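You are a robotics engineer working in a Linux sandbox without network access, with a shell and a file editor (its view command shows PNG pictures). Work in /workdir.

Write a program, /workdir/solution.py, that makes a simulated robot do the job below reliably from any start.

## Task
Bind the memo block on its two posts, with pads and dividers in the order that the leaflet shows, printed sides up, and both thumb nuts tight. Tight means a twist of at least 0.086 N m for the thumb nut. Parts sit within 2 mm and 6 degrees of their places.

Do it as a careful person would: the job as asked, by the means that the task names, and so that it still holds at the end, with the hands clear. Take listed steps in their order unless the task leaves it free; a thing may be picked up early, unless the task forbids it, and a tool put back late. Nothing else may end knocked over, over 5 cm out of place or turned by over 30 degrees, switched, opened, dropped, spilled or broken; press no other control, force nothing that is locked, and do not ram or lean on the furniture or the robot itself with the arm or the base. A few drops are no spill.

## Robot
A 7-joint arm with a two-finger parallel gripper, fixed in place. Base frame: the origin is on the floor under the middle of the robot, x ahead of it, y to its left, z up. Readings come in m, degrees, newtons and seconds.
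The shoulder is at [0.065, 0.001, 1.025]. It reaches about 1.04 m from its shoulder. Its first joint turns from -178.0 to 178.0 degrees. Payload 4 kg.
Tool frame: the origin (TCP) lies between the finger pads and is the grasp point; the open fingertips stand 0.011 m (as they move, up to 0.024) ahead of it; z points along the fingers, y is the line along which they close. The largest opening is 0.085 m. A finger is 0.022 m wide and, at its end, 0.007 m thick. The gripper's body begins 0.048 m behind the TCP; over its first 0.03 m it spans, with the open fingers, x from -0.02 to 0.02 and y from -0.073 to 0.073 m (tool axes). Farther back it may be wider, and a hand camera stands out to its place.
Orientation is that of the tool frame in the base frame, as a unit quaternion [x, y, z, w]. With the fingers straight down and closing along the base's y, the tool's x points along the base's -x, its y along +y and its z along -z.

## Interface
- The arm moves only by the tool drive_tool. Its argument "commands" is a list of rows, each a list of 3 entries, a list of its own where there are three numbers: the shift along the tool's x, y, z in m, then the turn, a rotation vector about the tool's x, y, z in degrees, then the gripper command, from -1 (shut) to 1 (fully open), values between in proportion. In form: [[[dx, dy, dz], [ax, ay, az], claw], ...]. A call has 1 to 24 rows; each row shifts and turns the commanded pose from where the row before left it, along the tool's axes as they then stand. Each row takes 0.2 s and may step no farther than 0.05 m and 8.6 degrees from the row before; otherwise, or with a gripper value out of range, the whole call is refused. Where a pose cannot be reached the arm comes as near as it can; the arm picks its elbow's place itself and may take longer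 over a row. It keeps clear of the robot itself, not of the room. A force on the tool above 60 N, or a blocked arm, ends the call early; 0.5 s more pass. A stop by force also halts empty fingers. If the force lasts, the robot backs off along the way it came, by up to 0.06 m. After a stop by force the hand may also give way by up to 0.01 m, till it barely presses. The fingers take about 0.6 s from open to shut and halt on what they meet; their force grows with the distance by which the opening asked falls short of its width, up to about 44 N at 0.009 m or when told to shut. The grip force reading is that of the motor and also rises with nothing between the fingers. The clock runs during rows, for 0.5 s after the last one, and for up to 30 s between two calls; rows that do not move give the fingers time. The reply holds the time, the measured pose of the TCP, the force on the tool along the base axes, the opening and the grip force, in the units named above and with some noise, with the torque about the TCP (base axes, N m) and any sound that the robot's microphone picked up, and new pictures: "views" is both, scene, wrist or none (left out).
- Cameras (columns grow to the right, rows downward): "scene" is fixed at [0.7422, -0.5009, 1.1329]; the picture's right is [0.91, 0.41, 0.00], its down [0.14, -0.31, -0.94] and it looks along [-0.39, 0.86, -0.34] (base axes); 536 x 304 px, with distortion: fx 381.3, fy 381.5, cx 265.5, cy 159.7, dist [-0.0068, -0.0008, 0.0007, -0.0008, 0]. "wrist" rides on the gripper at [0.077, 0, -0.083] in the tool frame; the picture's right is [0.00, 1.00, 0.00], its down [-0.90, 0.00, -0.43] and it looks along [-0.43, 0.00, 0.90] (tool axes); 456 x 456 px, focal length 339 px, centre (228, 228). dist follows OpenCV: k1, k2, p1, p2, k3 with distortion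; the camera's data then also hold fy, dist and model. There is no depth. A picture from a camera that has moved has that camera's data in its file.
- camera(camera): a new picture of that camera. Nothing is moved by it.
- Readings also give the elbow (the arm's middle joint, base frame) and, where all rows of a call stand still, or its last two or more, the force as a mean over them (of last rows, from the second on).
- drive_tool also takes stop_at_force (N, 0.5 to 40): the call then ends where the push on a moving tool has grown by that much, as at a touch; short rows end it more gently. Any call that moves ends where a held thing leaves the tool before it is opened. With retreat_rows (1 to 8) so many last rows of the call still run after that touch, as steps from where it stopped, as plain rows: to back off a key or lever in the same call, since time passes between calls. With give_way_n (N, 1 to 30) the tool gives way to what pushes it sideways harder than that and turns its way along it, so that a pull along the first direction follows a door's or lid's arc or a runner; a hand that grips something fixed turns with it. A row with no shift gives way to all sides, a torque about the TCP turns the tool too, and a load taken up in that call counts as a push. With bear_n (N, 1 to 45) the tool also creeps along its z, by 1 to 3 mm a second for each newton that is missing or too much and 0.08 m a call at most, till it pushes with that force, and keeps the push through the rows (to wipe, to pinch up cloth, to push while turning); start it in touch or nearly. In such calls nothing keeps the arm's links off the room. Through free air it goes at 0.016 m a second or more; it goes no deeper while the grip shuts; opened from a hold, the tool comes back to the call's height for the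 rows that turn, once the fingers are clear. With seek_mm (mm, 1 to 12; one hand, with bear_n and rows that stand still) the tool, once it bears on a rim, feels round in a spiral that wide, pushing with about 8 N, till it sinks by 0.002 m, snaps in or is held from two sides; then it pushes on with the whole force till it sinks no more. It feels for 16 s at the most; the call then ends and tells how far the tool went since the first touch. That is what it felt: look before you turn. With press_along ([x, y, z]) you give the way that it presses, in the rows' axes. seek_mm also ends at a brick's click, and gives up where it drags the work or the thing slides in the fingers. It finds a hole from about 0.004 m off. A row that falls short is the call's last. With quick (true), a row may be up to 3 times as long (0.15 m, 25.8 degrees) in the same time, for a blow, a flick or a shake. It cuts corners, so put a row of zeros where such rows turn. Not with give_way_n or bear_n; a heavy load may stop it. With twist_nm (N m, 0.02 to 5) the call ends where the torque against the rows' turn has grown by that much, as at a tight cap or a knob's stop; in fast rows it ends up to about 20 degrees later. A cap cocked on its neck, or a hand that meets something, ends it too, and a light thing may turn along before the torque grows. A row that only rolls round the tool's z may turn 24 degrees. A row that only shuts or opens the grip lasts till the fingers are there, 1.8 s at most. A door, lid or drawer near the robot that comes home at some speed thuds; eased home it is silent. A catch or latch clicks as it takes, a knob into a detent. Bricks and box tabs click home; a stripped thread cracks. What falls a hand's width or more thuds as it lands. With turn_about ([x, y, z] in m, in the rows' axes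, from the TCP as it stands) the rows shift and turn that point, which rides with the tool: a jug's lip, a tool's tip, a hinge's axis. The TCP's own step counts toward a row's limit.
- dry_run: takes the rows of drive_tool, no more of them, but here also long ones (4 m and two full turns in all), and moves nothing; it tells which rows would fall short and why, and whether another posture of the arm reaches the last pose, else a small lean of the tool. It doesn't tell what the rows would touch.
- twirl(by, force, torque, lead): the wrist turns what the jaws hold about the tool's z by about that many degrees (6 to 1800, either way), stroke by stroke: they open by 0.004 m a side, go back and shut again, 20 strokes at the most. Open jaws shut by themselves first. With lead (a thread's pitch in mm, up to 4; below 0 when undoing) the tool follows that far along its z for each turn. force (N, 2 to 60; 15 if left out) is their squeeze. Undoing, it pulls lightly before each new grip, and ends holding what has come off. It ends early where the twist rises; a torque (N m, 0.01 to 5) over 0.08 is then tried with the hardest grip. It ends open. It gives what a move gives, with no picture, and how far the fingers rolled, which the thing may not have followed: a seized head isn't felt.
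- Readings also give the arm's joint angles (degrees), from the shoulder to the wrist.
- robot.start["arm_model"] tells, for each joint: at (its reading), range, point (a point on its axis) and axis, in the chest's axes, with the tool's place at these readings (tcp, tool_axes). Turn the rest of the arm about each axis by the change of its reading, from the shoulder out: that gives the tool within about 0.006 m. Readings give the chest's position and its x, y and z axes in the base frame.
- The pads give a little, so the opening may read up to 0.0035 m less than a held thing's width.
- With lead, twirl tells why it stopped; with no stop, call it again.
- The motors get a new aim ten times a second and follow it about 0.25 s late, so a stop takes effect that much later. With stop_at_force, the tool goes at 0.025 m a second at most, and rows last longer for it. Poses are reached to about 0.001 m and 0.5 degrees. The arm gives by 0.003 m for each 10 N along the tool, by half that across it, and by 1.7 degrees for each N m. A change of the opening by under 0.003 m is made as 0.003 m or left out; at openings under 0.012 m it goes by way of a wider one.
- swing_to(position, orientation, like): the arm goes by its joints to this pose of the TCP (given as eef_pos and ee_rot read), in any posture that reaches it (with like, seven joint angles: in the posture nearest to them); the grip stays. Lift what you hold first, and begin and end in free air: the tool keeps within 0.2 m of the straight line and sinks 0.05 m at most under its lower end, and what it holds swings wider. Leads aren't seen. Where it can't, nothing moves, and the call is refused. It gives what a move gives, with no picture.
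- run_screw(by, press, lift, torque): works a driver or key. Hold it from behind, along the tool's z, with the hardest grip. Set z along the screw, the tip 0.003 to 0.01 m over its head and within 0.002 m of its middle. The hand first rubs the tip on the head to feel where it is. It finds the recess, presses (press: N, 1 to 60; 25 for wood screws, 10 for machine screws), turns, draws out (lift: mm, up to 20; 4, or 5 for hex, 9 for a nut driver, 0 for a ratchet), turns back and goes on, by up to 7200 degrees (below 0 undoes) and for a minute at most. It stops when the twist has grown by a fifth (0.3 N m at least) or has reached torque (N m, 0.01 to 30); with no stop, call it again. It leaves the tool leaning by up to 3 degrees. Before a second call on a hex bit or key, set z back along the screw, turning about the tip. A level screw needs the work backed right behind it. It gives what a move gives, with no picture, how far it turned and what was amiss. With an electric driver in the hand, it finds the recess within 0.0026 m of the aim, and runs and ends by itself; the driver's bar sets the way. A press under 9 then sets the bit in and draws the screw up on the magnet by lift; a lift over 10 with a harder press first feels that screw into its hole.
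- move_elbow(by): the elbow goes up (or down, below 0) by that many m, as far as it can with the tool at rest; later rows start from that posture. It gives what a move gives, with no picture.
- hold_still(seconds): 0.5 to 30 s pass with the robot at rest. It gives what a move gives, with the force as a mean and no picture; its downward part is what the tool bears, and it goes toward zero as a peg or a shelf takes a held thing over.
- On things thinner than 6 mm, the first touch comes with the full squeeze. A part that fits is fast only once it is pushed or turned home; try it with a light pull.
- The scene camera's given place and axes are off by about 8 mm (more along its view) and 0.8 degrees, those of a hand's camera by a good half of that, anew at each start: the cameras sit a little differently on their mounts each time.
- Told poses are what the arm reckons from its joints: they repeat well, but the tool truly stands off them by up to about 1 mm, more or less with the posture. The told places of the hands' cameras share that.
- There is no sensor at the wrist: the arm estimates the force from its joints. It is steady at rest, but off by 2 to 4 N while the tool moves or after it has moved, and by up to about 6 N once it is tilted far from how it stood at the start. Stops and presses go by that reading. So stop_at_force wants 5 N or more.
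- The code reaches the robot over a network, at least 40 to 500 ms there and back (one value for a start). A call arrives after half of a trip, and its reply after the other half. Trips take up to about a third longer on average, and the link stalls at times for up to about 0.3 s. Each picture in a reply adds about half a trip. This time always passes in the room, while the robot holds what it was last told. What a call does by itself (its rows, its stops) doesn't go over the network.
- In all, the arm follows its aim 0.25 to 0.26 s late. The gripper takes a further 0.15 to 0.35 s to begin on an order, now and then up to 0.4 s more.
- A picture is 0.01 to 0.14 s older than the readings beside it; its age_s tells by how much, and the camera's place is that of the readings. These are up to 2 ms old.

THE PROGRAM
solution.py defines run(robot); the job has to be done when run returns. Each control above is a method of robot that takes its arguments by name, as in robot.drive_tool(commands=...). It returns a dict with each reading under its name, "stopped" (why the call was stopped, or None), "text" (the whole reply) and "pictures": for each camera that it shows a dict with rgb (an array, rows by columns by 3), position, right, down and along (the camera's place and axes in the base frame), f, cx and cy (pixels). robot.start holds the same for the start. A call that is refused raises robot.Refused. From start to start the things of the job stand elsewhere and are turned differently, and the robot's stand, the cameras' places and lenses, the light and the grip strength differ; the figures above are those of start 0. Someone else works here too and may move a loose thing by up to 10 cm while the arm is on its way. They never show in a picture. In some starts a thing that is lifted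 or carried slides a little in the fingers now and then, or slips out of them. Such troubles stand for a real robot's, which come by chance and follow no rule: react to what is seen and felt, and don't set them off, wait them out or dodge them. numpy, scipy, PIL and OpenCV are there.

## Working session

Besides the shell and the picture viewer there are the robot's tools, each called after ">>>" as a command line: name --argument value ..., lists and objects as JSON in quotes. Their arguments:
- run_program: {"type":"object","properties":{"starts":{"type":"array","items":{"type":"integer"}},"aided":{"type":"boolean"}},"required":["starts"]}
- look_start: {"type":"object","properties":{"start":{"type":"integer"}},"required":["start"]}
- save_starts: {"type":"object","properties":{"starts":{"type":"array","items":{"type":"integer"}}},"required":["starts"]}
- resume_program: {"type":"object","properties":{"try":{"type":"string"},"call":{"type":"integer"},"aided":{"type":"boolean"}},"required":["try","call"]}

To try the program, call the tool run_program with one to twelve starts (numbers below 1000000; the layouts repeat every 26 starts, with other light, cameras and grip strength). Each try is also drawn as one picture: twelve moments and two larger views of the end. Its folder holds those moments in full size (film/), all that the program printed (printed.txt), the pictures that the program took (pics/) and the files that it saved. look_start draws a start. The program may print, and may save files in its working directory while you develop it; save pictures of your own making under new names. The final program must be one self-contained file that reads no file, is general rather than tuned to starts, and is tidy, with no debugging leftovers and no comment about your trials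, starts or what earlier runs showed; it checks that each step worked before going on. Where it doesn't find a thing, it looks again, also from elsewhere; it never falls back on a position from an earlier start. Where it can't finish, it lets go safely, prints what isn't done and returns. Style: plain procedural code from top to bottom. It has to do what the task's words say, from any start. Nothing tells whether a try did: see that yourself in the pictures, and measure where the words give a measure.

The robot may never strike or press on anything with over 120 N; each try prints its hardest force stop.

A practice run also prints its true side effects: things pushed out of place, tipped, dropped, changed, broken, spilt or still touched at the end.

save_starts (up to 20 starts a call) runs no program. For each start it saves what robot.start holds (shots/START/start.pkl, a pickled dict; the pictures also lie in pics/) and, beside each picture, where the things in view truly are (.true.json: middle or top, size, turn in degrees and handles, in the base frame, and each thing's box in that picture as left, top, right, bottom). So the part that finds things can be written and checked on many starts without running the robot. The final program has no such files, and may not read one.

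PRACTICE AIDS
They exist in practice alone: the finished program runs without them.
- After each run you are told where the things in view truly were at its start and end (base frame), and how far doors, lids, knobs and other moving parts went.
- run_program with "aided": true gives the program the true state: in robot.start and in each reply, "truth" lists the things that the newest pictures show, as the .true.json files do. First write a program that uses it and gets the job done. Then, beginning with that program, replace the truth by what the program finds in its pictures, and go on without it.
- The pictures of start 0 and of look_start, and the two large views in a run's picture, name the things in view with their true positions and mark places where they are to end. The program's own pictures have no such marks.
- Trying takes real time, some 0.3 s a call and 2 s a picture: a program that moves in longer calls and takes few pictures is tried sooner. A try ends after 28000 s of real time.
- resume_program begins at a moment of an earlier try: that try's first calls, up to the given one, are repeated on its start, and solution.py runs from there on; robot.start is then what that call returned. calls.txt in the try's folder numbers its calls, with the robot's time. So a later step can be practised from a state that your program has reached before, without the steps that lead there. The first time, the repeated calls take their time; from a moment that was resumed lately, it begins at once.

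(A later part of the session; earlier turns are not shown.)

```bash
cd /workdir; wc -l src/*; cat src/k_steps.py
```

```text
    30 src/a_head.py
    41 src/b_things.py
    90 src/c_geom.py
   126 src/d_arm.py
    95 src/e_cam.py
    74 src/f_shapes.py
    53 src/g_see.py
   197 src/h_find.py
   369 src/i_scene.py
   395 src/j_plan.py
   531 src/k_steps.py
    41 src/t_collect.py
    15 src/t_creep.py
    17 src/t_flip.py
    61 src/t_mech.py
    15 src/t_mech2.py
    24 src/t_mech3.py
    31 src/t_mech4.py
    37 src/t_mech5.py
    69 src/z_debug.py
  2311 total


# ---------------------------------------------------------------- looking around

def look(job):
    """A picture from the hand camera, once the arm has come to rest."""
    drive(job, [job.aim], views='wrist')
    view = job.view = make_view(job.reading['pictures']['wrist'], job.reading['finger_gap'])
    view.camera = nudged(view.told, job.mount)
    job.bias, job.tool = job.bias + (view.tool - job.tool)[:3, 3], view.tool
    if job.green is not None:
        label_view(view, job.green)
    return view


def look_at(job, point, distance=0.21):
    goal = viewpoint(job, point, distance)
    if goal is not None:
        travel(job, goal)
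    return look(job)


def high_pose(direction, lean, radius=0.46, height=0.48):
    axes = fingers_down(direction, lean)
    return pose(SHOULDER * [1, 1, 0] + radius * toward(direction) + (TABLE_Z + height) * UP - axes @ CAMERA_AT, axes)


def survey(job, directions=(-40, -20, 0, 20, 40), **placing):
    """Pictures of the whole table from high above it."""
    if bearing(job.aim[:3, 3]) > job.bearing:
        directions = directions[::-1]
    views = []
    for direction in directions:
        goal = high_pose(job.bearing + direction, **{'lean': 40, **placing})
        (move if job.aim[2, 3] > TABLE_Z + 0.3 else travel)(job, goal)
        views.append(look(job))
    return views


def touch_base(job):
    """The height of the base's top, by a touch with the fingertips, or None if it isn't where it should be."""
    axes, corner = fingers_down(bearing(job.base.pose[:3, 3]) + 30, 14), np.array([-0.011, 0, tip_ahead(0.01)])
    on_top = pose(apply(job.base.pose, (0, -0.012, 0)) - axes @ corner, axes)
    travel(job, shifted(on_top, 0.06 * UP), gap=0.012)
    move(job, shifted(on_top, 0.015 * UP))
    touched = feel(job, -0.023 * UP, 5.0) > 2 * MM
    level = apply(job.tool, corner)[2]
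    move(job, shifted(on_top, 0.06 * UP))
    return level if touched and abs(level - TABLE_Z - BASE_HEIGHT) < 0.006 else None


def calibrate_at_base(job, earlier, pairs):
    """Finds the camera's mount and the table's height exactly, from three views of the base and a touch on its top."""
    middle, views = job.base.pose[:3, 3], []
    for yaw in (-110, 0, 110):
        travel(job, pose(middle + 0.11 * UP, fingers_down(bearing(middle) + yaw)))
        views.append(look(job))
    found = [job.base.pose for view in views if find_base(job, [view])]
    level = touch_base(job) if len(found) == 3 and np.ptp(found, axis=0).max() < 0.05 else None
    if level is None:
        return False
    top = grid(job.base.half, 0.018).reshape(-1, 3)
    pixels = [project(view, apply(fit(job.base, T, [view], (), UNCALIBRATED)[0], top)) for T, view in zip(found, views)]
    level_pairs = [Record(a=views[i], b=views[i - 1], at_a=pixels[i], at_b=pixels[i - 1]) for i in range(3)]
    job.table_z, job.mount = level - BASE_HEIGHT, fit_mount(earlier + views, pairs, level_pairs, level)
    return find_base(job, views)


def take_stock(job):
    """Finds the leaflet, the boards, the base and the loose things, and reads the order. Tells whether that has worked."""
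    move(job, shifted(job.aim, max(TABLE_Z + 0.33 - job.aim[2, 3], 0) * UP), gap=FULL_GAP)
    swing(job, high_pose(job.bearing + np.copysign(40, bearing(job.aim[:3, 3]) - job.bearing), 40))
    views = survey(job)
    move(job, high_pose(job.bearing, 64, radius=0.42))
    views.append(look(job))
    swing(job, high_pose(job.bearing, 20))
    job.green, pairs = table_colour(views[:5]), shared_spots(views)
    job.mount = fit_mount(views, pairs)
    for view in views:
        label_view(view, job.green)
    if not find_leaflet(job, views, pairs):
        return False
    map_table(job, views[:5])
    if not (find_base(job, views[:5]) and calibrate_at_base(job, views, pairs)):
        return False
    find_leaflet(job, views, pairs)
    map_table(job, views[:5])
    refresh(job, views[:5])
    job.order = read_order(job, views[5]) + ['cover', 'strip']
    return True


def look_for(job, thing):
    """Looks for a thing that has gone from its place: near there, on the memo block, and then all over the table."""
    if thing.last_seen is not None:
        refresh(job, [look_at(job, np.array([*thing.last_seen[:2], job.table_z]), 0.33)])
    if thing.pose is None:
        view = look_at(job, job.base.pose[:3, 3], 0.26)
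        for height in np.linspace(stack_height(job), POST_TOP, 3) + thing.thick:
            if thing.pose is None:
                thing.pose = job.base.pose @ pose((0, 0, height))
                refresh(job, [view])
    if thing.pose is None:
        refresh(job, survey(job))
    if thing.pose is None:
        refresh(job, survey(job, (-52, -30, -10, 10, 30, 52), lean=30, radius=0.53, height=0.44))
    return thing.pose is not None


def held_box(job, view):
    """Boxes around what the hand holds."""
    if job.held is None:
        return []
    (x, y), tab, T = job.held.half + 1.5 * MM, job.held.tab, view.tool @ job.grip
    boxes = [corners_of((-x, -y, -job.held.thick), (x, y, 0))]
    if tab is not None:
        boxes.append(corners_of((tab - 0.014, -y - 0.008, -job.held.thick), (tab + 0.014, -y, 0)))
    return [apply(T, box) for box in boxes]


def look_for_base(job):
    """Looks for the base, which isn't where it was, from higher up and on both sides of what the hand holds."""
    for distance, aside in ((0.3, 0.11), (0.3, -0.11), (0.42, 0.18), (0.42, -0.18)):
        goal = viewpoint(job, job.base.pose[:3, 3], distance, aside)
        if goal is not None and travel(job, goal):
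            view = look(job)
            if find_base(job, [view], held_box(job, view)):
                return True
    return False


# ---------------------------------------------------------------- picking up and setting down

def refit_held(job, view, fresh=False):
    """Fits the held thing in the fingers. Tells how far it has shifted there, or None if it isn't seen."""
    thing, expected = job.held, view.tool @ job.grip
    if thing.on_side:
        return 0.0
    slack = SAGGING if thing.name == 'nut' else IN_FINGERS if job.grasp.square else slack_for(thing, FREE)
    ends = [(-POST_X, 0, 0), (POST_X, 0, 0)] if len(thing.holes) else [(0, 0, 0)]
    start = right_way_round(thing, expected, [view], None) if fresh and thing.name != 'strip' else expected
    before = fit(thing, start, [view], None, FIXED, 0)[1]
    T, share = max((fit(thing, start, [view], None, slack, miss) for miss in (0.002, 0.005, 0.012)), key=lambda entry: entry[1])
    if max(share, before) < (0.75 if thing.name == 'nut' and fresh and not thing.failed else 0.5):
        return None
    if fresh or share > before + 0.04:
        job.grip = inverse(view.tool) @ T
    job.dbg = before, share
    return np.linalg.norm(apply(view.tool @ job.grip, ends) - apply(start, ends), axis=1).max()


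def let_go(job):
    """Opens the fingers, lifts the hand clear, and counts what it held as loose again."""
    thing, place = job.held, job.tool @ job.grip
    kept = holding(job)
    set_gap(job, max(2 * thing.half[1], job.reading['finger_gap']) + OPEN_BY)
    job.held, thing.pose, thing.last_seen = None, place if kept else None, place[:3, 3]
    job.loose = sorted([*job.loose, thing], key=lambda other: (other.name == 'nut', other.name == 'strip'))
    move(job, shifted(job.aim, 0.012 * UP), shifted(job.aim, max(0.035, job.base.pose[2, 3] + 0.035 - job.aim[2, 3]) * UP), step=0.015)


def set_down(job):
    """Lays the held thing on a free place. A touch well above the ground may be a false one, so the hand then feels on."""
    goal = parking_pose(job, job.held) if holding(job) else None
    if goal is not None and travel(job, shifted(goal, 0.025 * UP)) and holding(job):
        refit_held(job, look(job))
    if holding(job):
        room = least_room(job, slabs_of(job), [job.aim], load_points(job))
        short = feel(job, -(room - 1.5 * MM) * UP)
        if short > 0.008:
            feel(job, -short * UP)
    let_go(job)


def turn_over(job):
    """Stands the held sheet on its end, tilts it past upright and lets it sink onto its other face."""
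    goal = toppling_pose(job, job.held)
    if goal is None or not (travel(job, shifted(goal, 0.02 * UP)) and holding(job)):
        return set_down(job)
    feel(job, -0.02 * UP)
    set_gap(job, 2 * job.held.half[1] + 2 * OPEN_BY)
    turn_face(job.held)
    let_go(job)


def stand_up(job):
    """Tips the held nut from its cap onto its side, and from its side onto its hub. For each quarter turn the fingers
    take it from the ground leaning back, and put it down leaning forward."""
    nut, place = job.held, tipping_place(job)
    if place is None or not (travel(job, shifted(place @ inverse(job.grip), 0.02 * UP)) and holding(job)):
        return set_down(job)
    feel(job, -0.019 * UP)
    rocking = [tips_over(place, yaw_of(job.aim), lean) for lean in np.linspace(*NUT_TIPPING, 5)]
    for _ in range(1 if nut.on_side else 2):
        set_gap(job, 2 * nut.half[1] + OPEN_BY)
        move(job, *(shifted(T, 0.004 * UP) for T in rocking[::-1] if T[2, 0] < job.aim[2, 0] + 0.01))
        feel(job, (rocking[0] - job.tool)[:3, 3])
        set_gap(job, 2 * nut.half[1] - SQUEEZE_BY)
        move(job, *(shifted(T, 0.006 * UP) for T in rocking))
        feel(job, (rocking[-1] - job.tool)[:3, 3])
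    job.grip, nut.on_side = inverse(job.tool) @ place, False
    let_go(job)


def slide_free(job, thing):
    """Slides a thing that can't be taken where it lies to where it can. Tells whether that was tried."""
    plan = plan_slide(job, thing)
    if plan is None or not travel(job, shifted(plan.start, 0.03 * UP), gap=0.012):
        return False
    move(job, shifted(plan.start, 0.01 * UP))
    feel(job, -(0.01 if plan.pushing else 0.014) * UP)
    if plan.pushing:
        feel(job, plan.shift, 12.0)
    else:
        move(job, shifted(job.aim, plan.shift), step=0.005, bear_n=8.0, press_along=(-job.tool[2, :3]).tolist())
    job.aim, thing.pose, thing.failed = job.tool, shifted(thing.pose, 0.7 * plan.shift), []
    move(job, shifted(job.aim, 0.04 * UP))
    return True


def clear_away(job, thing, depth):
    """Moves a thing that is in the way to a free place. Tells whether it has been moved."""
    taken = depth < 3 and pick_up(job, thing, False, depth + 1)
    if taken:
        set_down(job)
    return taken


def uncover(job, thing, views, depth):
    """Tells whether anything lies on the thing, and if so moves one such thing away."""
    on_top = lying_on(job, thing, views)
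    if on_top:
        clear_away(job, on_top[0], depth)
    return bool(on_top)


def unearth(job, thing):
    """Looks for a lost thing. While it isn't seen, the sheets are moved aside, first those nearest to where it last showed."""
    if look_for(job, thing):
        return True
    sheets = [other for other in job.loose if other.pose is not None and other.name not in ('nut', 'strip')]
    for other in sorted(sheets, key=lambda other: 0 if thing.last_seen is None else np.linalg.norm(other.last_seen - thing.last_seen)):
        thing.last_seen = other.last_seen
        for _ in range(3):
            if thing.pose is not None or other.pose is None or clear_away(job, other, 0):
                break
        refresh(job, [look_at(job, thing.last_seen, 0.3)])
        if thing.pose is not None:
            return True
    thing.ruled_out = []
    return look_for(job, thing)


def pick_up(job, thing, to_bind, depth=0):
    """One try at taking the thing; another thing may have to be moved out of its way instead."""
    before = thing.pose
    views = [look_at(job, before[:3, 3])]
    if thing.name == 'nut' and on_base(job, before):
        find_base(job, views)
    refresh(job, views)
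    thing.ruled_out += [before] * (thing.pose is None)
    if thing.pose is None or np.linalg.norm(thing.pose[:3, 3] - before[:3, 3]) > 0.03:
        return False
    if uncover(job, thing, views, depth):
        return False
    check_face(thing, views[0])
    plan, before = best_grasp(job, thing, to_bind), thing.pose
    if plan is None or not plan.square:
        beside = [other for other in job.loose if other is not thing and other.pose is not None
                  and np.linalg.norm(other.pose[:3, 3] - before[:3, 3]) < 0.14 and plan_grasps(job, thing, [other])
                  and not any(top is thing for top in lying_on(job, other, views))]
        if beside and clear_away(job, beside[0], depth):
            return False
    stuck = plan is None or len(thing.failed) > (2 if plan.square else 0)
    if stuck and slide_free(job, thing) or plan is None or not approach(job, thing, plan):
        return False

    views.append(look(job))
    refresh(job, views[1:])
    if thing.pose is None or np.linalg.norm(thing.pose[:2, 3] - before[:2, 3]) > (0.006 if thing.name == 'nut' else 0.004):
        return False
    thing.pose = thing.pose if thing.on_side else exact_pose(job, thing, before, views)
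    if uncover(job, thing, views, depth):
        return False
    if is_mistaken(thing, views):
        thing.pose, thing.ruled_out = None, [*thing.ruled_out, thing.pose]
        return False
    check_face(thing, views[1])
    plan = best_grasp(job, thing, to_bind)
    if plan is None:
        slide_free(job, thing)
    return plan is not None and grasp(job, thing, plan)


def approach(job, thing, plan):
    """Brings the open fingers to just above the grasp. One that the arm can't get to counts as failed."""
    there = travel(job, shifted(plan.tool, 0.03 * plan.up), gap=plan.width + OPEN_BY)
    thing.failed += [] if there else [plan]
    return there


def grasp(job, thing, plan):
    """Takes the thing as planned and lifts it. Tells whether it is then seen in the fingers."""
    if not approach(job, thing, plan):
        return False
    settle_at(job, shifted(plan.tool, (plan.depth + 0.004) * plan.up))
    short = feel(job, (plan.tool - job.tool)[:3, 3] - min(len(thing.failed), 2) * 0.5 * MM * plan.up)
    job.held, job.grip, job.grasp = thing, inverse(job.tool) @ thing.pose, plan
    job.loose = [other for other in job.loose if other is not thing]
    if thing.name == 'nut' and on_post(job, thing.pose):
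        if not take_off(job):
            let_go(job)
        return False
    if short < max(plan.depth - MM, 1.5 * MM):
        set_gap(job, 2 * thing.half[1] - SQUEEZE_BY)
        job.grip = inverse(job.tool) @ thing.pose
        if holding(job):
            lift = job.base.pose[2, 3] + POST_TOP + 0.015 - thing.pose[2, 3] if on_base(job, thing.pose) else 0.0
            move(job, shifted(job.aim, 0.008 * plan.up), shifted(job.aim, 0.008 * plan.up + max(lift, 0.024) * UP), step=0.008)
    if holding(job) and refit_held(job, look(job), fresh=True) is not None and holding(job):
        return True
    thing.failed.append(plan)
    set_down(job)
    return False


# ---------------------------------------------------------------- binding

def hover_over_posts(job):
    """Brings the held thing to just above its posts, after a look at the base from beside it. Gives that pose, or None."""
    thing = job.held
    for _ in range(4):
        goal = placing_pose(job, thing, job.grip)
        beside = None if goal is None else sighting_pose(job, goal)
        if beside is None or not (travel(job, beside) and holding(job)):
            return None
        view = look(job)
        if refit_held(job, view) is None:
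            return None
        if not refit_base(job, view, held_box(job, view)):
            if not (find_base(job, [view], held_box(job, view)) or look_for_base(job)):
                return None
            continue
        for _ in range(3):
            goal = placing_pose(job, thing, job.grip)
            if goal is None or not (move(job, shifted(goal, 0.004 * UP), goal, step=0.018) and holding(job)):
                return None
            slid = refit_held(job, look(job))
            if slid is None or not holding(job):
                return None
            if slid < 0.7 * MM:
                return placing_pose(job, thing, job.grip)
    return None


def is_seated(job, part):
    """Looks at a part that has been let go on the posts. Tells whether it is there, and whether it lies flat (None if glare hides that)."""
    view = look_at(job, job.base.pose[:3, 3] + stack_height(job) * UP, 0.19)
    T, share = fit(job.base, job.base.pose, [view], [box_of(part, seat_of(job, part)), *stack_boxes(job)], LEVEL, 0.004)
    job.base.pose = T if share > 0.5 else job.base.pose
    seat, posts = seat_of(job, part), post_boxes(job)
    flat, flat_share = fit(part, seat, [view], posts, LEVEL, 0.004, with_bores=False)
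    starts = [flat, shifted(seat, 0.006 * UP), seat @ pose((0, 0.001, 0.007), turn('x', 15))] * (part.name != 'strip')
    raised, share = max((fit(part, T, [view], posts, FREE, with_bores=False) for T in starts), key=lambda entry: entry[1], default=(seat, 0))
    lies_flat = True if flat_share > max(0.5, share - 0.15) else False if share > 0.7 else None
    part.pose = {True: flat, False: raised, None: seat}[lies_flat]
    off = np.linalg.norm((apply(part.pose, part.holes) - apply(seat, part.holes))[:, :2], axis=1).max()
    shows = face_share(part, part.pose, [view], part.colours + [LABELS.index('glare')], posts)
    part.off = flat_share, share, off, shows, angle_between(raised[:3, 2], UP), raised[2, 3] - seat[2, 3]
    return shows > 0.2 and off < 5 * MM, lies_flat


def press_down(job, part):
    """Presses a part that hangs on the posts down onto the stack, with the shut fingers between the posts, nearer its higher end.
    Tells whether the fingers have come down to where it is to lie."""
    higher = np.sign(part.pose[2, 0] * (part.pose[:3, 0] @ job.base.pose[:3, 0]))
    spot = apply(job.base.pose, (0.015 * higher, POST_Y, stack_height(job) + part.thick))
    yaws = heading(job.base.pose[:3, 0]) + np.array([-90, 90])
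    goal = pose(spot + tip_ahead(0) * UP, fingers_down(min(yaws, key=lambda yaw: abs(wrap(yaw - bearing(spot))))))
    above = shifted(goal, (POST_TOP - stack_height(job) + 0.012) * UP)
    if not travel(job, above, gap=0.012):
        return False
    short = feel(job, (goal - above)[:3, 3] - 0.003 * UP, 14.0)
    move(job, above, step=0.02)
    return short < 0.005


def thread_on(job):
    """Lowers the held part over both posts and lets it go. Tells whether it then lies on the stack."""
    part = job.held
    for _ in range(3):
        hover = hover_over_posts(job)
        if hover is None:
            break
        down = apply(hover, load_points(job))[:, 2].min() - (seat_of(job, part)[2, 3] - part.thick) - MM
        depth = min(HOVER + 0.0045, down)
        sunk = ease_down(job, hover, apply(job.grip, part.holes), depth)
        slid = refit_held(job, look(job))
        if sunk > depth - 1.5 * MM and slid is not None and slid < 2 * MM:
            move(job, shifted(job.aim, -max(down - sunk, 0) * UP), step=0.005, stop_at_force=14.0)
            let_go(job)
            on_posts, lies_flat = is_seated(job, part)
            if on_posts and not lies_flat:
                felt_flat = press_down(job, part)
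                on_posts, lies_flat = is_seated(job, part)
                return on_posts and (felt_flat if lies_flat is None else lies_flat)
            return on_posts
        move(job, shifted(hover, 0.01 * UP), step=0.01)
    set_down(job)
    return False


def twirl(job, **how):
    """Turns the nut between the fingers. Tells by how many turns, and whether its twist has stopped that."""
    note(job, job.robot.twirl(lead=np.copysign(THREAD_LEAD, how['by']), **how))
    job.gap = job.reading['finger_gap']
    return abs(job.reading['fingers rolled']) / 360, 'rose' in (job.reading['stopped'] or '')


def tighten(job):
    """Runs the nut down with the fingertips kept clear of the strip, and tries it with a harder squeeze till it gives no more.
    Tells whether it is all the way down and tight."""
    turns, seated = 0.0, False
    while turns < FULL_TURNS + 2:
        tips = job.base.pose[2, 3] + POST_TOP - min(turns, 2.5) * THREAD_LEAD * MM
        lack = tips + tip_ahead(2 * job.held.half[1]) - job.tool[2, 3]
        if lack > MM:
            settle_at(job, shifted(job.tool, lack * UP))
        stroke = dict(by=60, force=30) if seated or turns > FULL_TURNS else dict(by=1800, force=15)
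        rolled, stopped = twirl(job, torque=NUT_TWIST, **stroke)
        if job.gap < 2 * job.held.half[1]:
            return False
        if seated and stopped and rolled < 0.04:
            return turns > FULL_TURNS - 2
        turns += max(rolled, 0.04)
        seated = stopped or seated and turns > FULL_TURNS - 0.4
    return seated


def take_off(job):
    """Undoes a nut that hasn't run down as it should, and lays it aside. Tells whether it is off the post."""
    width = 2 * job.held.half[1]
    for _ in range(4 * (job.gap > width)):
        twirl(job, by=-1800, force=15)
        if job.reading['stopped']:
            break
    if job.gap > width + 2 * MM and 'nothing' not in (job.reading['stopped'] or ''):
        return False
    job.gap = width + (-SQUEEZE_BY if holding(job) else OPEN_BY)
    move(job, shifted(job.aim, 0.04 * UP), step=0.01)
    set_down(job)
    return True


def start_nut(job):
    """Lowers the held nut onto the free post; if it rests on the post's tip, rubs it round in a small spiral.
    Gives the hover pose once the nut has sunk over the tip, or else None."""
    hover = hover_over_posts(job)
    if hover is None:
        return None
    sunk, middle = ease_down(job, hover, job.grip[None, :3, 3], HOVER + 0.006), job.aim
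    over_tip = min(sunk, HOVER) + 1.1 * MM
    for k in range(16):
        if sunk > over_tip:
            break
        drive(job, [shifted(middle, (0.7 + 0.1 * k) * MM * toward(50 * k))])
        sunk = hover[2, 3] - job.tool[2, 3]
    if over_tip < sunk < HOVER + 0.005:
        return hover
    move(job, shifted(hover, 0.01 * UP), step=0.01)
    return None


def screw_on(job):
    """Starts the held nut on the free post and turns it down tight. Tells whether it is on for good."""
    hover, post = start_nut(job), pose(seat_of(job, job.held)[:3, 3])
    if hover is None:
        set_down(job)
        return False
    follow(job, [post @ pose(np.zeros(3), turn('z', -8 * k)) @ inverse(post) @ job.aim for k in range(1, 13)])
    set_gap(job, 2 * job.held.half[1] + OPEN_BY)
    settle_at(job, pose((*post[:2, 3], job.base.pose[2, 3] + POST_TOP + tip_ahead(2 * job.held.half[1])), hover[:3, :3]))
    if not tighten(job):
        if take_off(job):
            return False
        print('Not done for sure: a nut sits fast on its post, but has not run down as it should.')
    job.held = None
    move(job, shifted(job.aim, 0.04 * UP), step=0.01)
    return True


def bind(job, thing):
    """Puts one part or nut on, with as many tries as it takes within reason."""
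    for _ in range(20):
        if thing.pose is None and not unearth(job, thing):
            return False
        if not pick_up(job, thing, True):
            continue
        if thing.name == 'nut' and (thing.on_side or bore_contrast(job.view.tool @ job.grip, job.view) > 2.2):
            stand_up(job)
        elif not job.grasp.direct:
            set_down(job)
        elif thing.upside_down:
            turn_over(job)
        elif thing.name == 'nut':
            if screw_on(job):
                job.nuts_on.append(free_posts(job)[0])
                return True
        elif thread_on(job):
            job.loose = [other for other in job.loose if other is not thing]
            job.stack.append(thing)
            return True
    return False


def run(robot):
    parts, nuts = make_parts(), [make_nut(), make_nut()]
    job = Record(robot=robot, gap=FULL_GAP, bias=np.zeros(3), mount=np.zeros(6), green=None, table_z=TABLE_Z, held=None, stack=[], nuts_on=[],
                 loose=[*parts.values(), *nuts], bearing=table_bearing(robot.start['pictures']['scene']),
                 leaflet=make_thing('leaflet', ['white', 'grey'], (0.42, 0.3, 0.001)),
                 base=make_thing('base', ['grey', 'white', 'cream'], (0.1391, 0.0734, BASE_HEIGHT)))
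    note(job, robot.start)
    if not any(take_stock(job) for _ in range(3)):
        print('Not done: the leaflet or the base was not found.')
        return
    things = [parts[name] for name in job.order] + nuts
    for done, thing in enumerate(things):
        if not bind(job, thing):
            print('Not done:', ', '.join(rest.name for rest in things[done:]))
            break
    travel(job, high_pose(job.bearing, 20), gap=FULL_GAP)
```

```bash
cd /workdir; cat src/a_head.py src/b_things.py src/c_geom.py src/d_arm.py src/e_cam.py src/f_shapes.py src/g_see.py
```

```text
"""Binds the memo block: stacks its parts on the two posts and tightens both thumb nuts."""
from types import SimpleNamespace as Record

import cv2
import numpy as np
from scipy.optimize import least_squares, linear_sum_assignment
from scipy.spatial.transform import Rotation

MM = 0.001
UP = np.array([0.0, 0.0, 1.0])
TABLE_Z = 0.74

# The arm and its hand, in the tool's axes where they belong to the tool.
SHOULDER = np.array([0.06, 0.0, 1.025])
UPPER_ARM, FOREARM, WRIST_TO_TCP = 0.4208, 0.3143, 0.3095
WRIST_RANGE = (0.285, 0.722)
MAX_ROLL, MIN_BEND = 160.0, 7.0
FULL_GAP = 0.085
TIP_BY_GAP = np.array([[0, 12, 25, 42, 51, 55, 68, 85], [23.9, 24.0, 23.7, 22.2, 20.8, 20.1, 16.8, 10.8]]) * MM
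FINGERTIP_EDGES = np.array([[(-6, 0, 0), (6, 0, 0)], [(9.5, 0.5, -1.2), (9.5, 3, -1.2)], [(-11, 0, -7), (-11, 0, -20)]]) * MM
CAMERA_AT = np.array([0.077, 0.0, -0.0833])
CAMERA_AXES = Rotation.from_euler('xyz', [-25.48, 0, 90], degrees=True).as_matrix()

# How things are handled.
OPEN_BY = 0.01
SQUEEZE_BY = 0.0065
HOVER, CARRY_HEIGHT, LONGEST_PUSH = 0.006, 0.024, 0.06
TOPPLE, NUT_TIPPING = 112.0, (-20.0, 60.0)
NUT_TWIST = 0.17
THREAD_LEAD, FULL_TURNS = 0.8, 5.7

# Colours from shade to full light, as log(red / green), log(blue / green) and log(green), less those of the table.
COLOURS = {
    'table': [(0.07, -0.13, -1.5), (0.02, -0.04, -0.6), (0.0, 0.0, -0.1), (0.0, 0.0, 0.3)],
    'grey': [(0.22, 0.1, -2.2), (0.17, 0.17, -1.1), (0.15, 0.19, -0.6), (0.15, 0.2, -0.2)],
    'white': [(0.22, 0.07, -0.5), (0.18, 0.12, 0.1), (0.17, 0.15, 0.4), (0.17, 0.15, 0.7)],
    'wood': [(0.45, -0.08, -1.9), (0.42, -0.05, -1.2), (0.38, -0.02, -0.8), (0.33, 0.02, -0.55)],
    'blue': [(0.06, 0.25, -1.3), (0.0, 0.31, -0.8), (-0.04, 0.35, -0.1), (-0.04, 0.35, 0.45)],
    'green': [(0.03, -0.29, -1.2), (-0.01, -0.21, -0.6), (-0.04, -0.15, 0.0), (-0.03, -0.11, 0.5)],
    'yellow': [(0.38, -0.63, -1.1), (0.33, -0.54, -0.5), (0.25, -0.41, 0.2), (0.23, -0.37, 0.65)],
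    'orange': [(0.63, -0.4, -1.3), (0.54, -0.3, -0.6), (0.45, -0.23, 0.1), (0.42, -0.21, 0.45)],
    'pink': [(0.6, 0.16, -1.3), (0.54, 0.23, -0.6), (0.45, 0.27, 0.1), (0.42, 0.27, 0.4)],
    'purple': [(0.55, 0.6, -1.8), (0.49, 0.63, -1.2), (0.43, 0.67, -0.6), (0.41, 0.65, 0.0)],
    'teal': [(-0.5, 0.0, -1.5), (-0.53, 0.05, -0.9), (-0.59, 0.14, -0.1), (-0.55, 0.14, 0.3)],
    'red': [(1.28, 0.02, -2.4), (1.2, 0.05, -1.8), (1.06, 0.15, -1.2), (0.99, 0.18, -0.4)],
    'cream': [(0.33, -0.1, -1.0), (0.28, -0.06, -0.4), (0.22, 0.02, 0.1), (0.2, 0.03, 0.6)],
    'brass': [(0.45, -0.8, -1.9), (0.42, -0.72, -0.9), (0.34, -0.55, 0.05), (0.17, -0.1, 0.5)],
}
LABELS = list(COLOURS) + ['glare']
BRASSY = ('brass', 'yellow', 'glare')
PALE = ('white', 'cream', 'wood', 'grey', 'glare')
PADS = ('blue', 'green', 'yellow', 'orange', 'pink')
TAB_MIDDLES = {'white': -0.042, 'red': -0.014, 'teal': 0.014, 'purple': 0.042}
POST_X, POST_Y, POST_TOP = 0.036, 0.019, 0.0405
HOLE_Y = 0.017
RULED_LINES = 0.00625 - 0.00682 * np.arange(5)
BASE_HEIGHT, BOARD_HEIGHT, RAIL_HEIGHT = 0.026, 0.006, 0.007
RAILS = [(x, y) for x in (-0.123, -0.027, 0.027, 0.123) for y in (-0.092, 0.0, 0.092)]
SLOTS = [(-0.075, 0.0), (-0.075, 0.092), (0.075, -0.092), (0.075, 0.0)]
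PINS = [(-0.105, -0.092), (-0.045, -0.092), (0.045, 0.092), (0.105, 0.092)]
SHEET_COLOURS = [LABELS.index(c) for c in (*PADS, *TAB_MIDDLES, 'cream', 'brass')]

# How far a fit may move a thing, along and about its own axes.
FREE = (0.02, 0.02, 0.02, 0.4, 0.4, 0.4)
NEARLY_LEVEL = (0.02, 0.02, 0.0005, 0.006, 0.006, 0.4)
LEVEL = (0.02, 0.02, 0.00003, 0.0002, 0.0002, 0.4)
UNCALIBRATED = (0.02, 0.02, 0.02, 0.003, 0.003, 0.1)
UPRIGHT = (0.02, 0.02, 0.02, 0.0002, 0.0002, 0.0002)
IN_FINGERS = (0.02, 0.001, 0.02, 0.002, 0.4, 0.01)
SAGGING = (0.0003, 0.0003, 0.02, 0.0002, 0.0002, 0.0002)
FIXED = (1e-7,) * 6

# ---------------------------------------------------------------- geometry

def unit(v):
    return v / np.maximum(np.linalg.norm(v, axis=-1, keepdims=True), 1e-12)


def wrap(degrees):
    return (degrees + 180.0) % 360.0 - 180.0


def turn(axis, degrees):
    return Rotation.from_euler(axis, degrees, degrees=True).as_matrix()


def pose(position, axes=np.eye(3)):
    T = np.eye(4)
    T[:3, :3], T[:3, 3] = axes, position
    return T


def inverse(T):
    return pose(-T[:3, :3].T @ T[:3, 3], T[:3, :3].T)


def apply(T, points):
    return np.asarray(points) @ T[:3, :3].T + T[:3, 3]


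def shifted(T, by):
    return pose(T[:3, 3] + by, T[:3, :3])


def nudged(T, step):
    """The pose moved by a shift and a rotation vector, both in its own axes."""
    return T @ pose(step[:3], Rotation.from_rotvec(step[3:]).as_matrix())


def heading(v):
    return np.degrees(np.arctan2(v[1], v[0]))


def toward(degrees):
    return np.array([np.cos(np.radians(degrees)), np.sin(np.radians(degrees)), 0.0])


def bearing(point):
    return heading(point - SHOULDER)


def angle_between(a, b):
    return np.degrees(np.arccos(np.clip(unit(a) @ unit(b), -1, 1)))


def fingers_down(yaw, lean=0.0):
    """Tool axes with the camera toward yaw; a lean takes the wrist away from the camera's side."""
    return turn('z', yaw) @ np.diag([1.0, -1.0, -1.0]) @ turn('y', lean)


def yaw_of(T):
    """Where the tool's x would point if the tool were stood upright the shortest way."""
    return heading((T[0, 0] - T[1, 1], T[1, 0] + T[0, 1]))


def wrist_of(T):
    return T[:3, 3] - WRIST_TO_TCP * T[:3, 2]


def roll_of(T):
    """How far the camera is turned from pointing away from the robot: about the last joint's angle."""
    return wrap(yaw_of(T) - bearing(wrist_of(T)))


def bend_of(T):
    """How far the hand points below the line of the forearm, with the elbow up. Near zero the wrist flips."""
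    arm = wrist_of(T) - SHOULDER
    span = np.linalg.norm(arm)
    forearm = np.arcsin(arm[2] / span) - np.arccos(np.clip((FOREARM ** 2 + span ** 2 - UPPER_ARM ** 2) / (2 * FOREARM * span), -1, 1))
    return np.degrees(forearm - np.arctan2(T[2, 2], T[:3, 2] @ toward(heading(arm))))


def reachable(T, leeway=0.0):
    span = np.linalg.norm(wrist_of(T) - SHOULDER)
    return (WRIST_RANGE[0] - leeway < span < WRIST_RANGE[1] + leeway and abs(roll_of(T)) < MAX_ROLL + 500 * leeway
            and bend_of(T) > MIN_BEND - 500 * leeway)


def tip_ahead(gap):
    return np.interp(gap, *TIP_BY_GAP)



# ---------------------------------------------------------------- moving the arm

def tool_pose(reading):
    return pose(reading['eef_pos'], Rotation.from_quat(reading['ee_rot']).as_matrix())


def note(job, reading, aim=None):
    """Keeps a reply, and the pose that the arm is now commanded to: the aim, or else the measured one."""
    job.reading, job.tool = reading, shifted(tool_pose(reading), job.bias)
    job.aim = job.tool if aim is None else aim


def off_aim(job):
    off = inverse(job.aim) @ job.tool
    return max(np.linalg.norm(off[:3, 3]), 0.1 * Rotation.from_matrix(off[:3, :3]).magnitude())


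def drive(job, path, **options):
    """One call with a row for each pose. A stop leaves the arm commanded to where it is."""
    rows, claw = [], float(np.clip(2 * job.gap / FULL_GAP - 1, -1, 1))
    for before, T in zip([job.aim, *path], path):
        step = inverse(before) @ T
        rows.append([step[:3, 3].tolist(), Rotation.from_matrix(step[:3, :3]).as_rotvec(degrees=True).tolist(), claw])
    reading = job.robot.drive_tool(commands=rows, **{'views': 'none', **options})
    note(job, reading, None if reading['stopped'] else path[-1])
    return not reading['stopped']


def between(A, B, step=0.04):
    """Poses along the straight line from A to B. The tool keeps its lean and turns the way that its last joint allows."""
    yaw, end_yaw = yaw_of(A), yaw_of(B)
    swing = roll_of(B) - roll_of(A) + wrap(bearing(wrist_of(B)) - bearing(wrist_of(A)))
    lean = turn('z', -yaw) @ A[:3, :3]
    change = Rotation.from_matrix(turn('z', -end_yaw) @ B[:3, :3] @ lean.T).as_rotvec()
    rotation = abs(swing) + np.degrees(np.linalg.norm(change))
    count = int(max(1, np.ceil(np.linalg.norm(B[:3, 3] - A[:3, 3]) / step), np.ceil(rotation / 8.0)))
    return [pose(A[:3, 3] + k * (B[:3, 3] - A[:3, 3]), turn('z', yaw + k * swing) @ Rotation.from_rotvec(k * change).as_matrix() @ lean)
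            for k in np.arange(1, count + 1) / count]


def through(start, *goals, step=0.04):
    path = [start]
    for goal in goals:
        path += between(path[-1], goal, step)
    return path[1:]


def follow(job, path, gap=None, **options):
    """Drives through the poses. Tells whether the arm got to the last one unhindered."""
    job.gap = job.gap if gap is None else gap
    for first in range(0, len(path), 24):
        if not drive(job, path[first:first + 24], **options):
            return False
        if off_aim(job) > 2 * MM and not drive(job, [job.aim] * 2):
            return False
        if off_aim(job) > 5 * MM:
            job.aim = job.tool
            return False
    return True


def move(job, *goals, gap=None, step=0.04, **options):
    return follow(job, through(job.aim, *goals, step=step), gap, **options)


def set_gap(job, gap):
    follow(job, [job.aim] * 3, gap)


def feel(job, shift, force=6.0):
    """Goes slowly by this shift, or till the hand touches something. Tells how far short it has stopped."""
    goal = job.tool[:3, 3] + shift
    move(job, shifted(job.aim, shift), step=0.004, stop_at_force=force)
    return unit(shift) @ (goal - job.tool[:3, 3])


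def settle_at(job, goal):
    """Moves to the goal and makes up for what the joints' friction leaves over."""
    move(job, goal, step=0.02)
    for _ in range(4):
        drive(job, [job.aim])
        miss = inverse(job.tool) @ goal
        turned = Rotation.from_matrix(miss[:3, :3])
        if not 0.5 * MM < max(np.linalg.norm(miss[:3, 3]), 0.06 * turned.magnitude()) < 6 * MM:
            break
        move(job, nudged(job.aim, 0.6 * np.r_[miss[:3, 3], turned.as_rotvec()]))


def ease_down(job, goal, spots, depth):
    """Sinks to this depth under the goal in short steps, and steers these spots of the tool along their plumb lines.
    Tells how far down the tool has come when it is there or is held up."""
    lag = job.tool[2, 3] - job.aim[2, 3]
    for count in range(36):
        now, sunk = apply(job.tool, spots), goal[2, 3] - job.tool[2, 3]
        if sunk > depth - 0.5 * MM or job.tool[2, 3] - job.aim[2, 3] - lag > 2.2 * MM:
            break
        miss, middle, line = (apply(goal, spots) - now) * (1, 1, 0), now.mean(axis=0), now[-1] - now[0]
        twist = np.degrees(np.cross(line, miss[-1] - miss[0])[2] / max(line @ line, MM ** 2))
        astray = np.linalg.norm(miss, axis=1).max() > 0.45 * MM and HOVER - 0.0025 < sunk < HOVER + 0.001 and count < 24
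        step = 0.45 * miss.mean(axis=0) - (0.1 if astray else 1.0) * MM * UP
        if not drive(job, [pose(middle + step, turn('z', 0.45 * twist)) @ pose(-middle) @ job.aim]):
            break
    return goal[2, 3] - job.tool[2, 3]


def swing(job, goal):
    """Goes by the joints to a pose in free air, with the elbow up, or else straight there."""
    like = [float(angle) for angle in (bearing(wrist_of(goal)), 10, 0, 90, 0, 70, roll_of(goal))]
    try:
        note(job, job.robot.swing_to(position=goal[:3, 3].tolist(), orientation=Rotation.from_matrix(goal[:3, :3]).as_quat().tolist(),
                                     like=like), goal)
    except job.robot.Refused:
        move(job, goal)


def raise_elbow(job):
    """Brings the elbow back up if it has sunk toward the table."""
    if job.reading['elbow'][2] < SHOULDER[2] - 0.05:
        note(job, job.robot.move_elbow(by=0.2), job.aim)


def holding(job):
    """Whether the fingers are still shut on the thing that was picked up."""
    return job.held is not None and -4 * MM < job.reading['finger_gap'] - 2 * job.held.half[1] < 0.02 and job.reading['grip_force'] > 4


# ---------------------------------------------------------------- pictures

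def make_view(picture, gap):
    """A picture with the told place of its camera and a mask of what the fingers leave free."""
    axes = Rotation.from_matrix(np.c_[picture['right'], picture['down'], picture['along']]).as_matrix()
    told = pose(picture['position'], axes)
    view = Record(rgb=np.asarray(picture['rgb'], np.float32), told=told, camera=told, f=picture['f'],
                  centre=np.array([picture['cx'], picture['cy']]) - 0.5)
    view.tool = told @ inverse(pose(CAMERA_AT, CAMERA_AXES))
    view.gap = gap
    return view


def project(view, points):
    local = apply(inverse(view.camera), points)
    return view.centre + view.f * local[..., :2] / np.maximum(local[..., 2:], 0.005)


def rays(camera, view, pixels):
    return unit(np.c_[(pixels - view.centre) / view.f, np.ones(len(pixels))] @ camera[:3, :3].T)


def sample(image, pixels):
    """The image's values at the pixels, which form an array of rows by columns by 2; zero outside."""
    return cv2.remap(image, pixels.astype(np.float32), None, cv2.INTER_LINEAR)


def crossing(pair, mount):
    """For spots that two views share: by how much their rays miss each other, and where they cross."""
    A, B = nudged(pair.a.told, mount), nudged(pair.b.told, mount)
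    ray_a, ray_b = rays(A, pair.a, pair.at_a), rays(B, pair.b, pair.at_b)
    normal, baseline = np.cross(ray_a, ray_b), B[:3, 3] - A[:3, 3]
    size = np.linalg.norm(normal, axis=1) + 1e-9
    depth = np.sum(np.cross(baseline, ray_b) * normal, axis=1) / size ** 2
    return normal @ baseline / size, A[:3, 3] + depth[:, None] * ray_a


def shared_spots(views):
    """Matches small features between all pairs of views."""
    sift = cv2.SIFT_create(contrastThreshold=0.015)
    spots, pairs = [], []
    for view in views:
        grey = cv2.cvtColor(view.rgb.astype(np.uint8), cv2.COLOR_RGB2GRAY)
        points, looks = sift.detectAndCompute(grey, cv2.erode(clear_of(view, ()), np.ones((15, 15))).astype(np.uint8))
        at = np.array([point.pt for point in points]) - 0.25
        for other, other_at, other_looks in spots:
            found = [m for m, second in cv2.BFMatcher().knnMatch(looks, other_looks, 2) if m.distance < 0.7 * second.distance]
            pair = Record(a=view, b=other, at_a=at[[m.queryIdx for m in found]], at_b=other_at[[m.trainIdx for m in found]])
            miss, places = crossing(pair, np.zeros(6))
            good = (abs(miss) < 0.02) & (abs(places[:, 2] - TABLE_Z - 0.13) < 0.17)
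            good &= np.linalg.norm(places - view.told[:3, 3], axis=1) > 0.12
            pair.at_a, pair.at_b = pair.at_a[good], pair.at_b[good]
            pairs.append(pair)
        spots.append((view, at, looks))
    return [pair for pair in pairs if len(pair.at_a) > 3]


def find_fingertips(views):
    """The two open fingertips in the camera's told axes, and the rays along which the views show them."""
    view, shifts = views[0], grid((20, 20), 0.2)[..., :2].reshape(201, 201, 2)
    edges = np.mean([np.linalg.norm(np.gradient(v.rgb, axis=(0, 1)), axis=(0, 3)) ** 0.5 for v in views], axis=0)
    outline = np.vstack([np.linspace(start, end, 8) for start, end in FINGERTIP_EDGES])
    tips, seen = [], []
    for side in (-1, 1):
        points = apply(view.tool, (outline + (0, view.gap / 2, tip_ahead(view.gap))) * (1, side, 1))
        score = sum(sample(edges, pixel + shifts) for pixel in project(view, points))
        tips.append(points.mean(axis=0))
        seen.append(project(view, tips[-1]) + shifts.reshape(-1, 2)[np.argmax(score)])
    return apply(inverse(view.told), tips), rays(np.eye(4), view, np.array(seen))


def fit_mount(views, pairs, level_pairs=(), level=0.0):
    """How the hand camera sits off its told place, as a shift and a turn in its own axes.
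    The shared spots tell the turn, and with that the fingertips tell the shift. Spots of level pairs lie at that height."""
    def mount_with(turned):
        across = [np.eye(3) - np.outer(ray, ray) for ray in Rotation.from_rotvec(turned).apply(sights)]
        return np.r_[np.linalg.solve(sum(across), across[0] @ tips[0] + across[1] @ tips[1]), turned]

    def misses(turned):
        mount = mount_with(turned)
        heights = [crossing(pair, mount)[1][:, 2] - level for pair in level_pairs]
        apart = [crossing(pair, mount)[0] for pair in [*pairs, *level_pairs]]
        return np.concatenate(apart + heights + [turned / 40]) / MM

    mount = np.zeros(6)
    for tolerance in (4.0, 1.0, 0.3):
        tips, sights = find_fingertips(views)
        mount = mount_with(least_squares(misses, mount[3:], loss='cauchy', f_scale=tolerance, x_scale=0.01).x)
        for view in views:
            view.camera = nudged(view.told, mount)
    return mount




# ---------------------------------------------------------------- the things of the job

def straight_rim(start, end, spacing):
    """Points along an edge that has the thing on its left, and their outward normals."""
    start, end = np.array([*start, 0.0]), np.array([*end, 0.0])
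    count = max(2, int(np.linalg.norm(end - start) / spacing))
    points = start + np.linspace(0, 1, count + 2)[1:-1, None] * (end - start)
    return np.c_[points, np.tile(unit(np.cross(end - start, UP)), (count, 1))]


def round_rim(middle, radius, count, outward):
    spokes = np.array([toward(a) for a in np.arange(count) * 360 / count])
    return np.c_[np.array([*middle, 0.0]) + radius * spokes, spokes * outward]


def make_thing(name, colours, size, holes=(), bore=0.0031, tab=None):
    """A flat thing. Its pose is that of the middle of its top face; x is its length, and holes lie toward +y."""
    x, y = size[0] / 2, size[1] / 2
    bulge = [] if tab is None else [(tab - 0.012, -y), (tab - 0.012, -y - 0.008), (tab + 0.012, -y - 0.008), (tab + 0.012, -y)]
    corners = [(-x, -y), *bulge, (x, -y), (x, y), (-x, y)]
    rim = [straight_rim(a, b, x / 20) for a, b in zip(corners, corners[1:] + corners[:1])]
    if name == 'nut':
        rim = [round_rim((0, 0), x - 0.5 * MM, 48, 1)]
    shades = PALE if name in ('white', 'cover', 'strip', 'nut', 'base') else ()
    return Record(name=name, colours=[LABELS.index(c) for c in colours], shades=[LABELS.index(c) for c in shades],
                  half=np.array([x, y]), thick=size[2], tab=tab, holes=np.array([(*h, 0.0) for h in holes]), rim=np.vstack(rim),
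                  bores=np.vstack([np.zeros((0, 6))] + [round_rim(h, bore, 16, -1) for h in holes]),
                  pose=None, last_seen=None, upside_down=False, on_side=False, failed=[], ruled_out=[])


def make_parts():
    """The flat parts that go on the posts, by name."""
    holes = [(-POST_X, HOLE_Y), (POST_X, HOLE_Y)]
    parts = [make_thing(colour, [colour] + ['brass'] * (colour == 'yellow'), (0.12, 0.052, 0.004), holes) for colour in PADS]
    parts += [make_thing(colour, [colour] + ['glare'] * (colour == 'white'), (0.12, 0.052, 0.002), holes, tab=tab)
              for colour, tab in TAB_MIDDLES.items()]
    parts += [make_thing('cover', ['cream', 'glare'], (0.12, 0.052, 0.0024), holes),
              make_thing('strip', BRASSY, (0.112, 0.014, 0.002), [(-POST_X, 0), (POST_X, 0)], bore=0.0033)]
    return {part.name: part for part in parts}


def make_nut():
    return make_thing('nut', (*BRASSY, 'cream', 'white', 'orange'), (0.022, 0.022, 0.013))


def turn_face(thing):
    """Notes that the thing's other face is up, and so its tab toward the other end."""
    thing.upside_down, thing.rim, thing.tab = not thing.upside_down, thing.rim * (-1, 1, 1, -1, 1, 1), thing.tab and -thing.tab


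def grid(half, spacing):
    """Points that fill a rectangle about the origin, as rows by columns by 3."""
    x, y = (np.linspace(-h, h, 2 * int(round(h / spacing)) + 1) for h in half)
    return np.dstack([*np.meshgrid(x, y), np.zeros((len(y), len(x)))])


def corners_of(low, high):
    return np.array([(x, y, z) for x in (low[0], high[0]) for y in (low[1], high[1]) for z in (low[2], high[2])])


def box_of(thing, T):
    below = thing.half + [0, 0.008 * (thing.tab is not None)]
    return apply(T, corners_of([*-below, -thing.thick], [*thing.half, 0]))


def finger_boxes(gap):
    """The corners of the boxes that hold the fingers, in the tool's axes."""
    tip, inner = tip_ahead(gap), gap / 2
    boxes = [corners_of((-0.011, inner, tip - 0.038), (0.011, inner + 0.007, tip)),
             corners_of((-0.011, inner + 0.007, tip - 0.045), (0.011, inner + 0.018, tip - 0.014)),
             corners_of((-0.018, inner, tip - 0.075), (0.018, inner + 0.028, tip - 0.044))]
    return boxes + [box * [1, -1, 1] for box in boxes]


# ---------------------------------------------------------------- colours

def log_colours(view):
    levels = np.log(cv2.GaussianBlur(view.rgb, (0, 0), 0.7) + 6)
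    return np.dstack([levels[..., 0] - levels[..., 1], levels[..., 2] - levels[..., 1], levels[..., 1]])


def table_colour(views):
    """The green of the table in this light: the commonest greenish colour of the views."""
    pixels = np.vstack([log_colours(view)[::4, ::4].reshape(-1, 3) for view in views])
    pixels = pixels[(pixels[:, 0] < -0.04) & (pixels[:, 1] < -0.04) & (pixels[:, 2] > 4.0)]
    colour = np.median(pixels, axis=0)
    return np.median(pixels[np.linalg.norm(pixels[:, :2] - colour[:2], axis=1) < 0.06], axis=0)


def label_view(view, table):
    """Gives each pixel its odds of showing each colour. An overexposed channel may stand for more light than it shows."""
    red, blue, level = np.moveaxis(log_colours(view) - table.astype(np.float32), 2, 0)
    over = np.moveaxis(view.rgb - np.maximum(cv2.blur(view.rgb, (5, 5)).max(axis=(0, 1)), 225), 2, 0)
    glare = np.clip((np.median(over, axis=0) + 12) / 8, 0, 1) * np.clip((view.rgb.min(axis=2) - 180) / 30, 0, 1)
    trust = 1 - 0.8 * np.clip((over + 20) / 10, 0, 1) * np.clip((-over.min(axis=0) - 10) / 10, 0, 1)
    spread, odds = 0.036 + 0.02 * np.clip(-level, 0, 2), []
    for name, shades in COLOURS.items():
        reds, blues, levels = np.array(shades, np.float32).T
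        misses = np.array([np.interp(level, levels, reds) - red, 0 * level, np.interp(level, levels, blues) - blue], np.float32)
        brighter = -np.sum(misses * trust ** 2, axis=0) / np.sum(trust ** 2, axis=0)
        misses = np.minimum(misses + brighter, (misses + brighter) * trust)
        off = np.hypot(misses[0] - misses[1], misses[2] - misses[1])
        off = off / spread / (1 + 1.2 * np.hypot(reds[2] - 0.1, blues[2] - 0.05) * (name not in ('green', 'blue')))
        lit = level + np.maximum(brighter, 0) * (1 - trust[1])
        beyond = (lit - np.clip(lit, levels[0], levels[-1])) / 0.12
        odds.append((1 + (off ** 2 + beyond ** 2) / 6) ** -4)
    odds = np.array(odds) / (np.sum(odds, axis=0) + 0.004)
    glare *= 1 - odds[LABELS.index('pink')] - odds[LABELS.index('blue')]
    view.odds = np.round(np.concatenate([odds, glare[None]]) * 255).astype(np.uint8)


def odds_of(view, colours):
    return np.minimum(view.odds[colours].sum(axis=0, dtype=np.float32) / 255, 1)


def clear_of(view, boxes):
    """A mask of the pixels that neither the fingers nor these boxes hide. With None for the boxes, nothing is hidden."""
    mask = np.ones(view.rgb.shape[:2], np.uint8)
    for box in [] if boxes is None else [*(apply(view.tool, b) for b in finger_boxes(view.gap)), *boxes]:
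        depths = apply(inverse(view.camera), box)[:, 2] - 0.01
        cuts = [a + (b - a) * p / (p - q) for a, p in zip(box, depths) for b, q in zip(box, depths) if p > 0 > q]
        front = np.array([*box[depths > 0], *cuts])
        if len(front) > 2:
            cv2.fillConvexPoly(mask, cv2.convexHull(np.round(project(view, front)).astype(np.int32)), 0)
    return mask.astype(np.float32)
```

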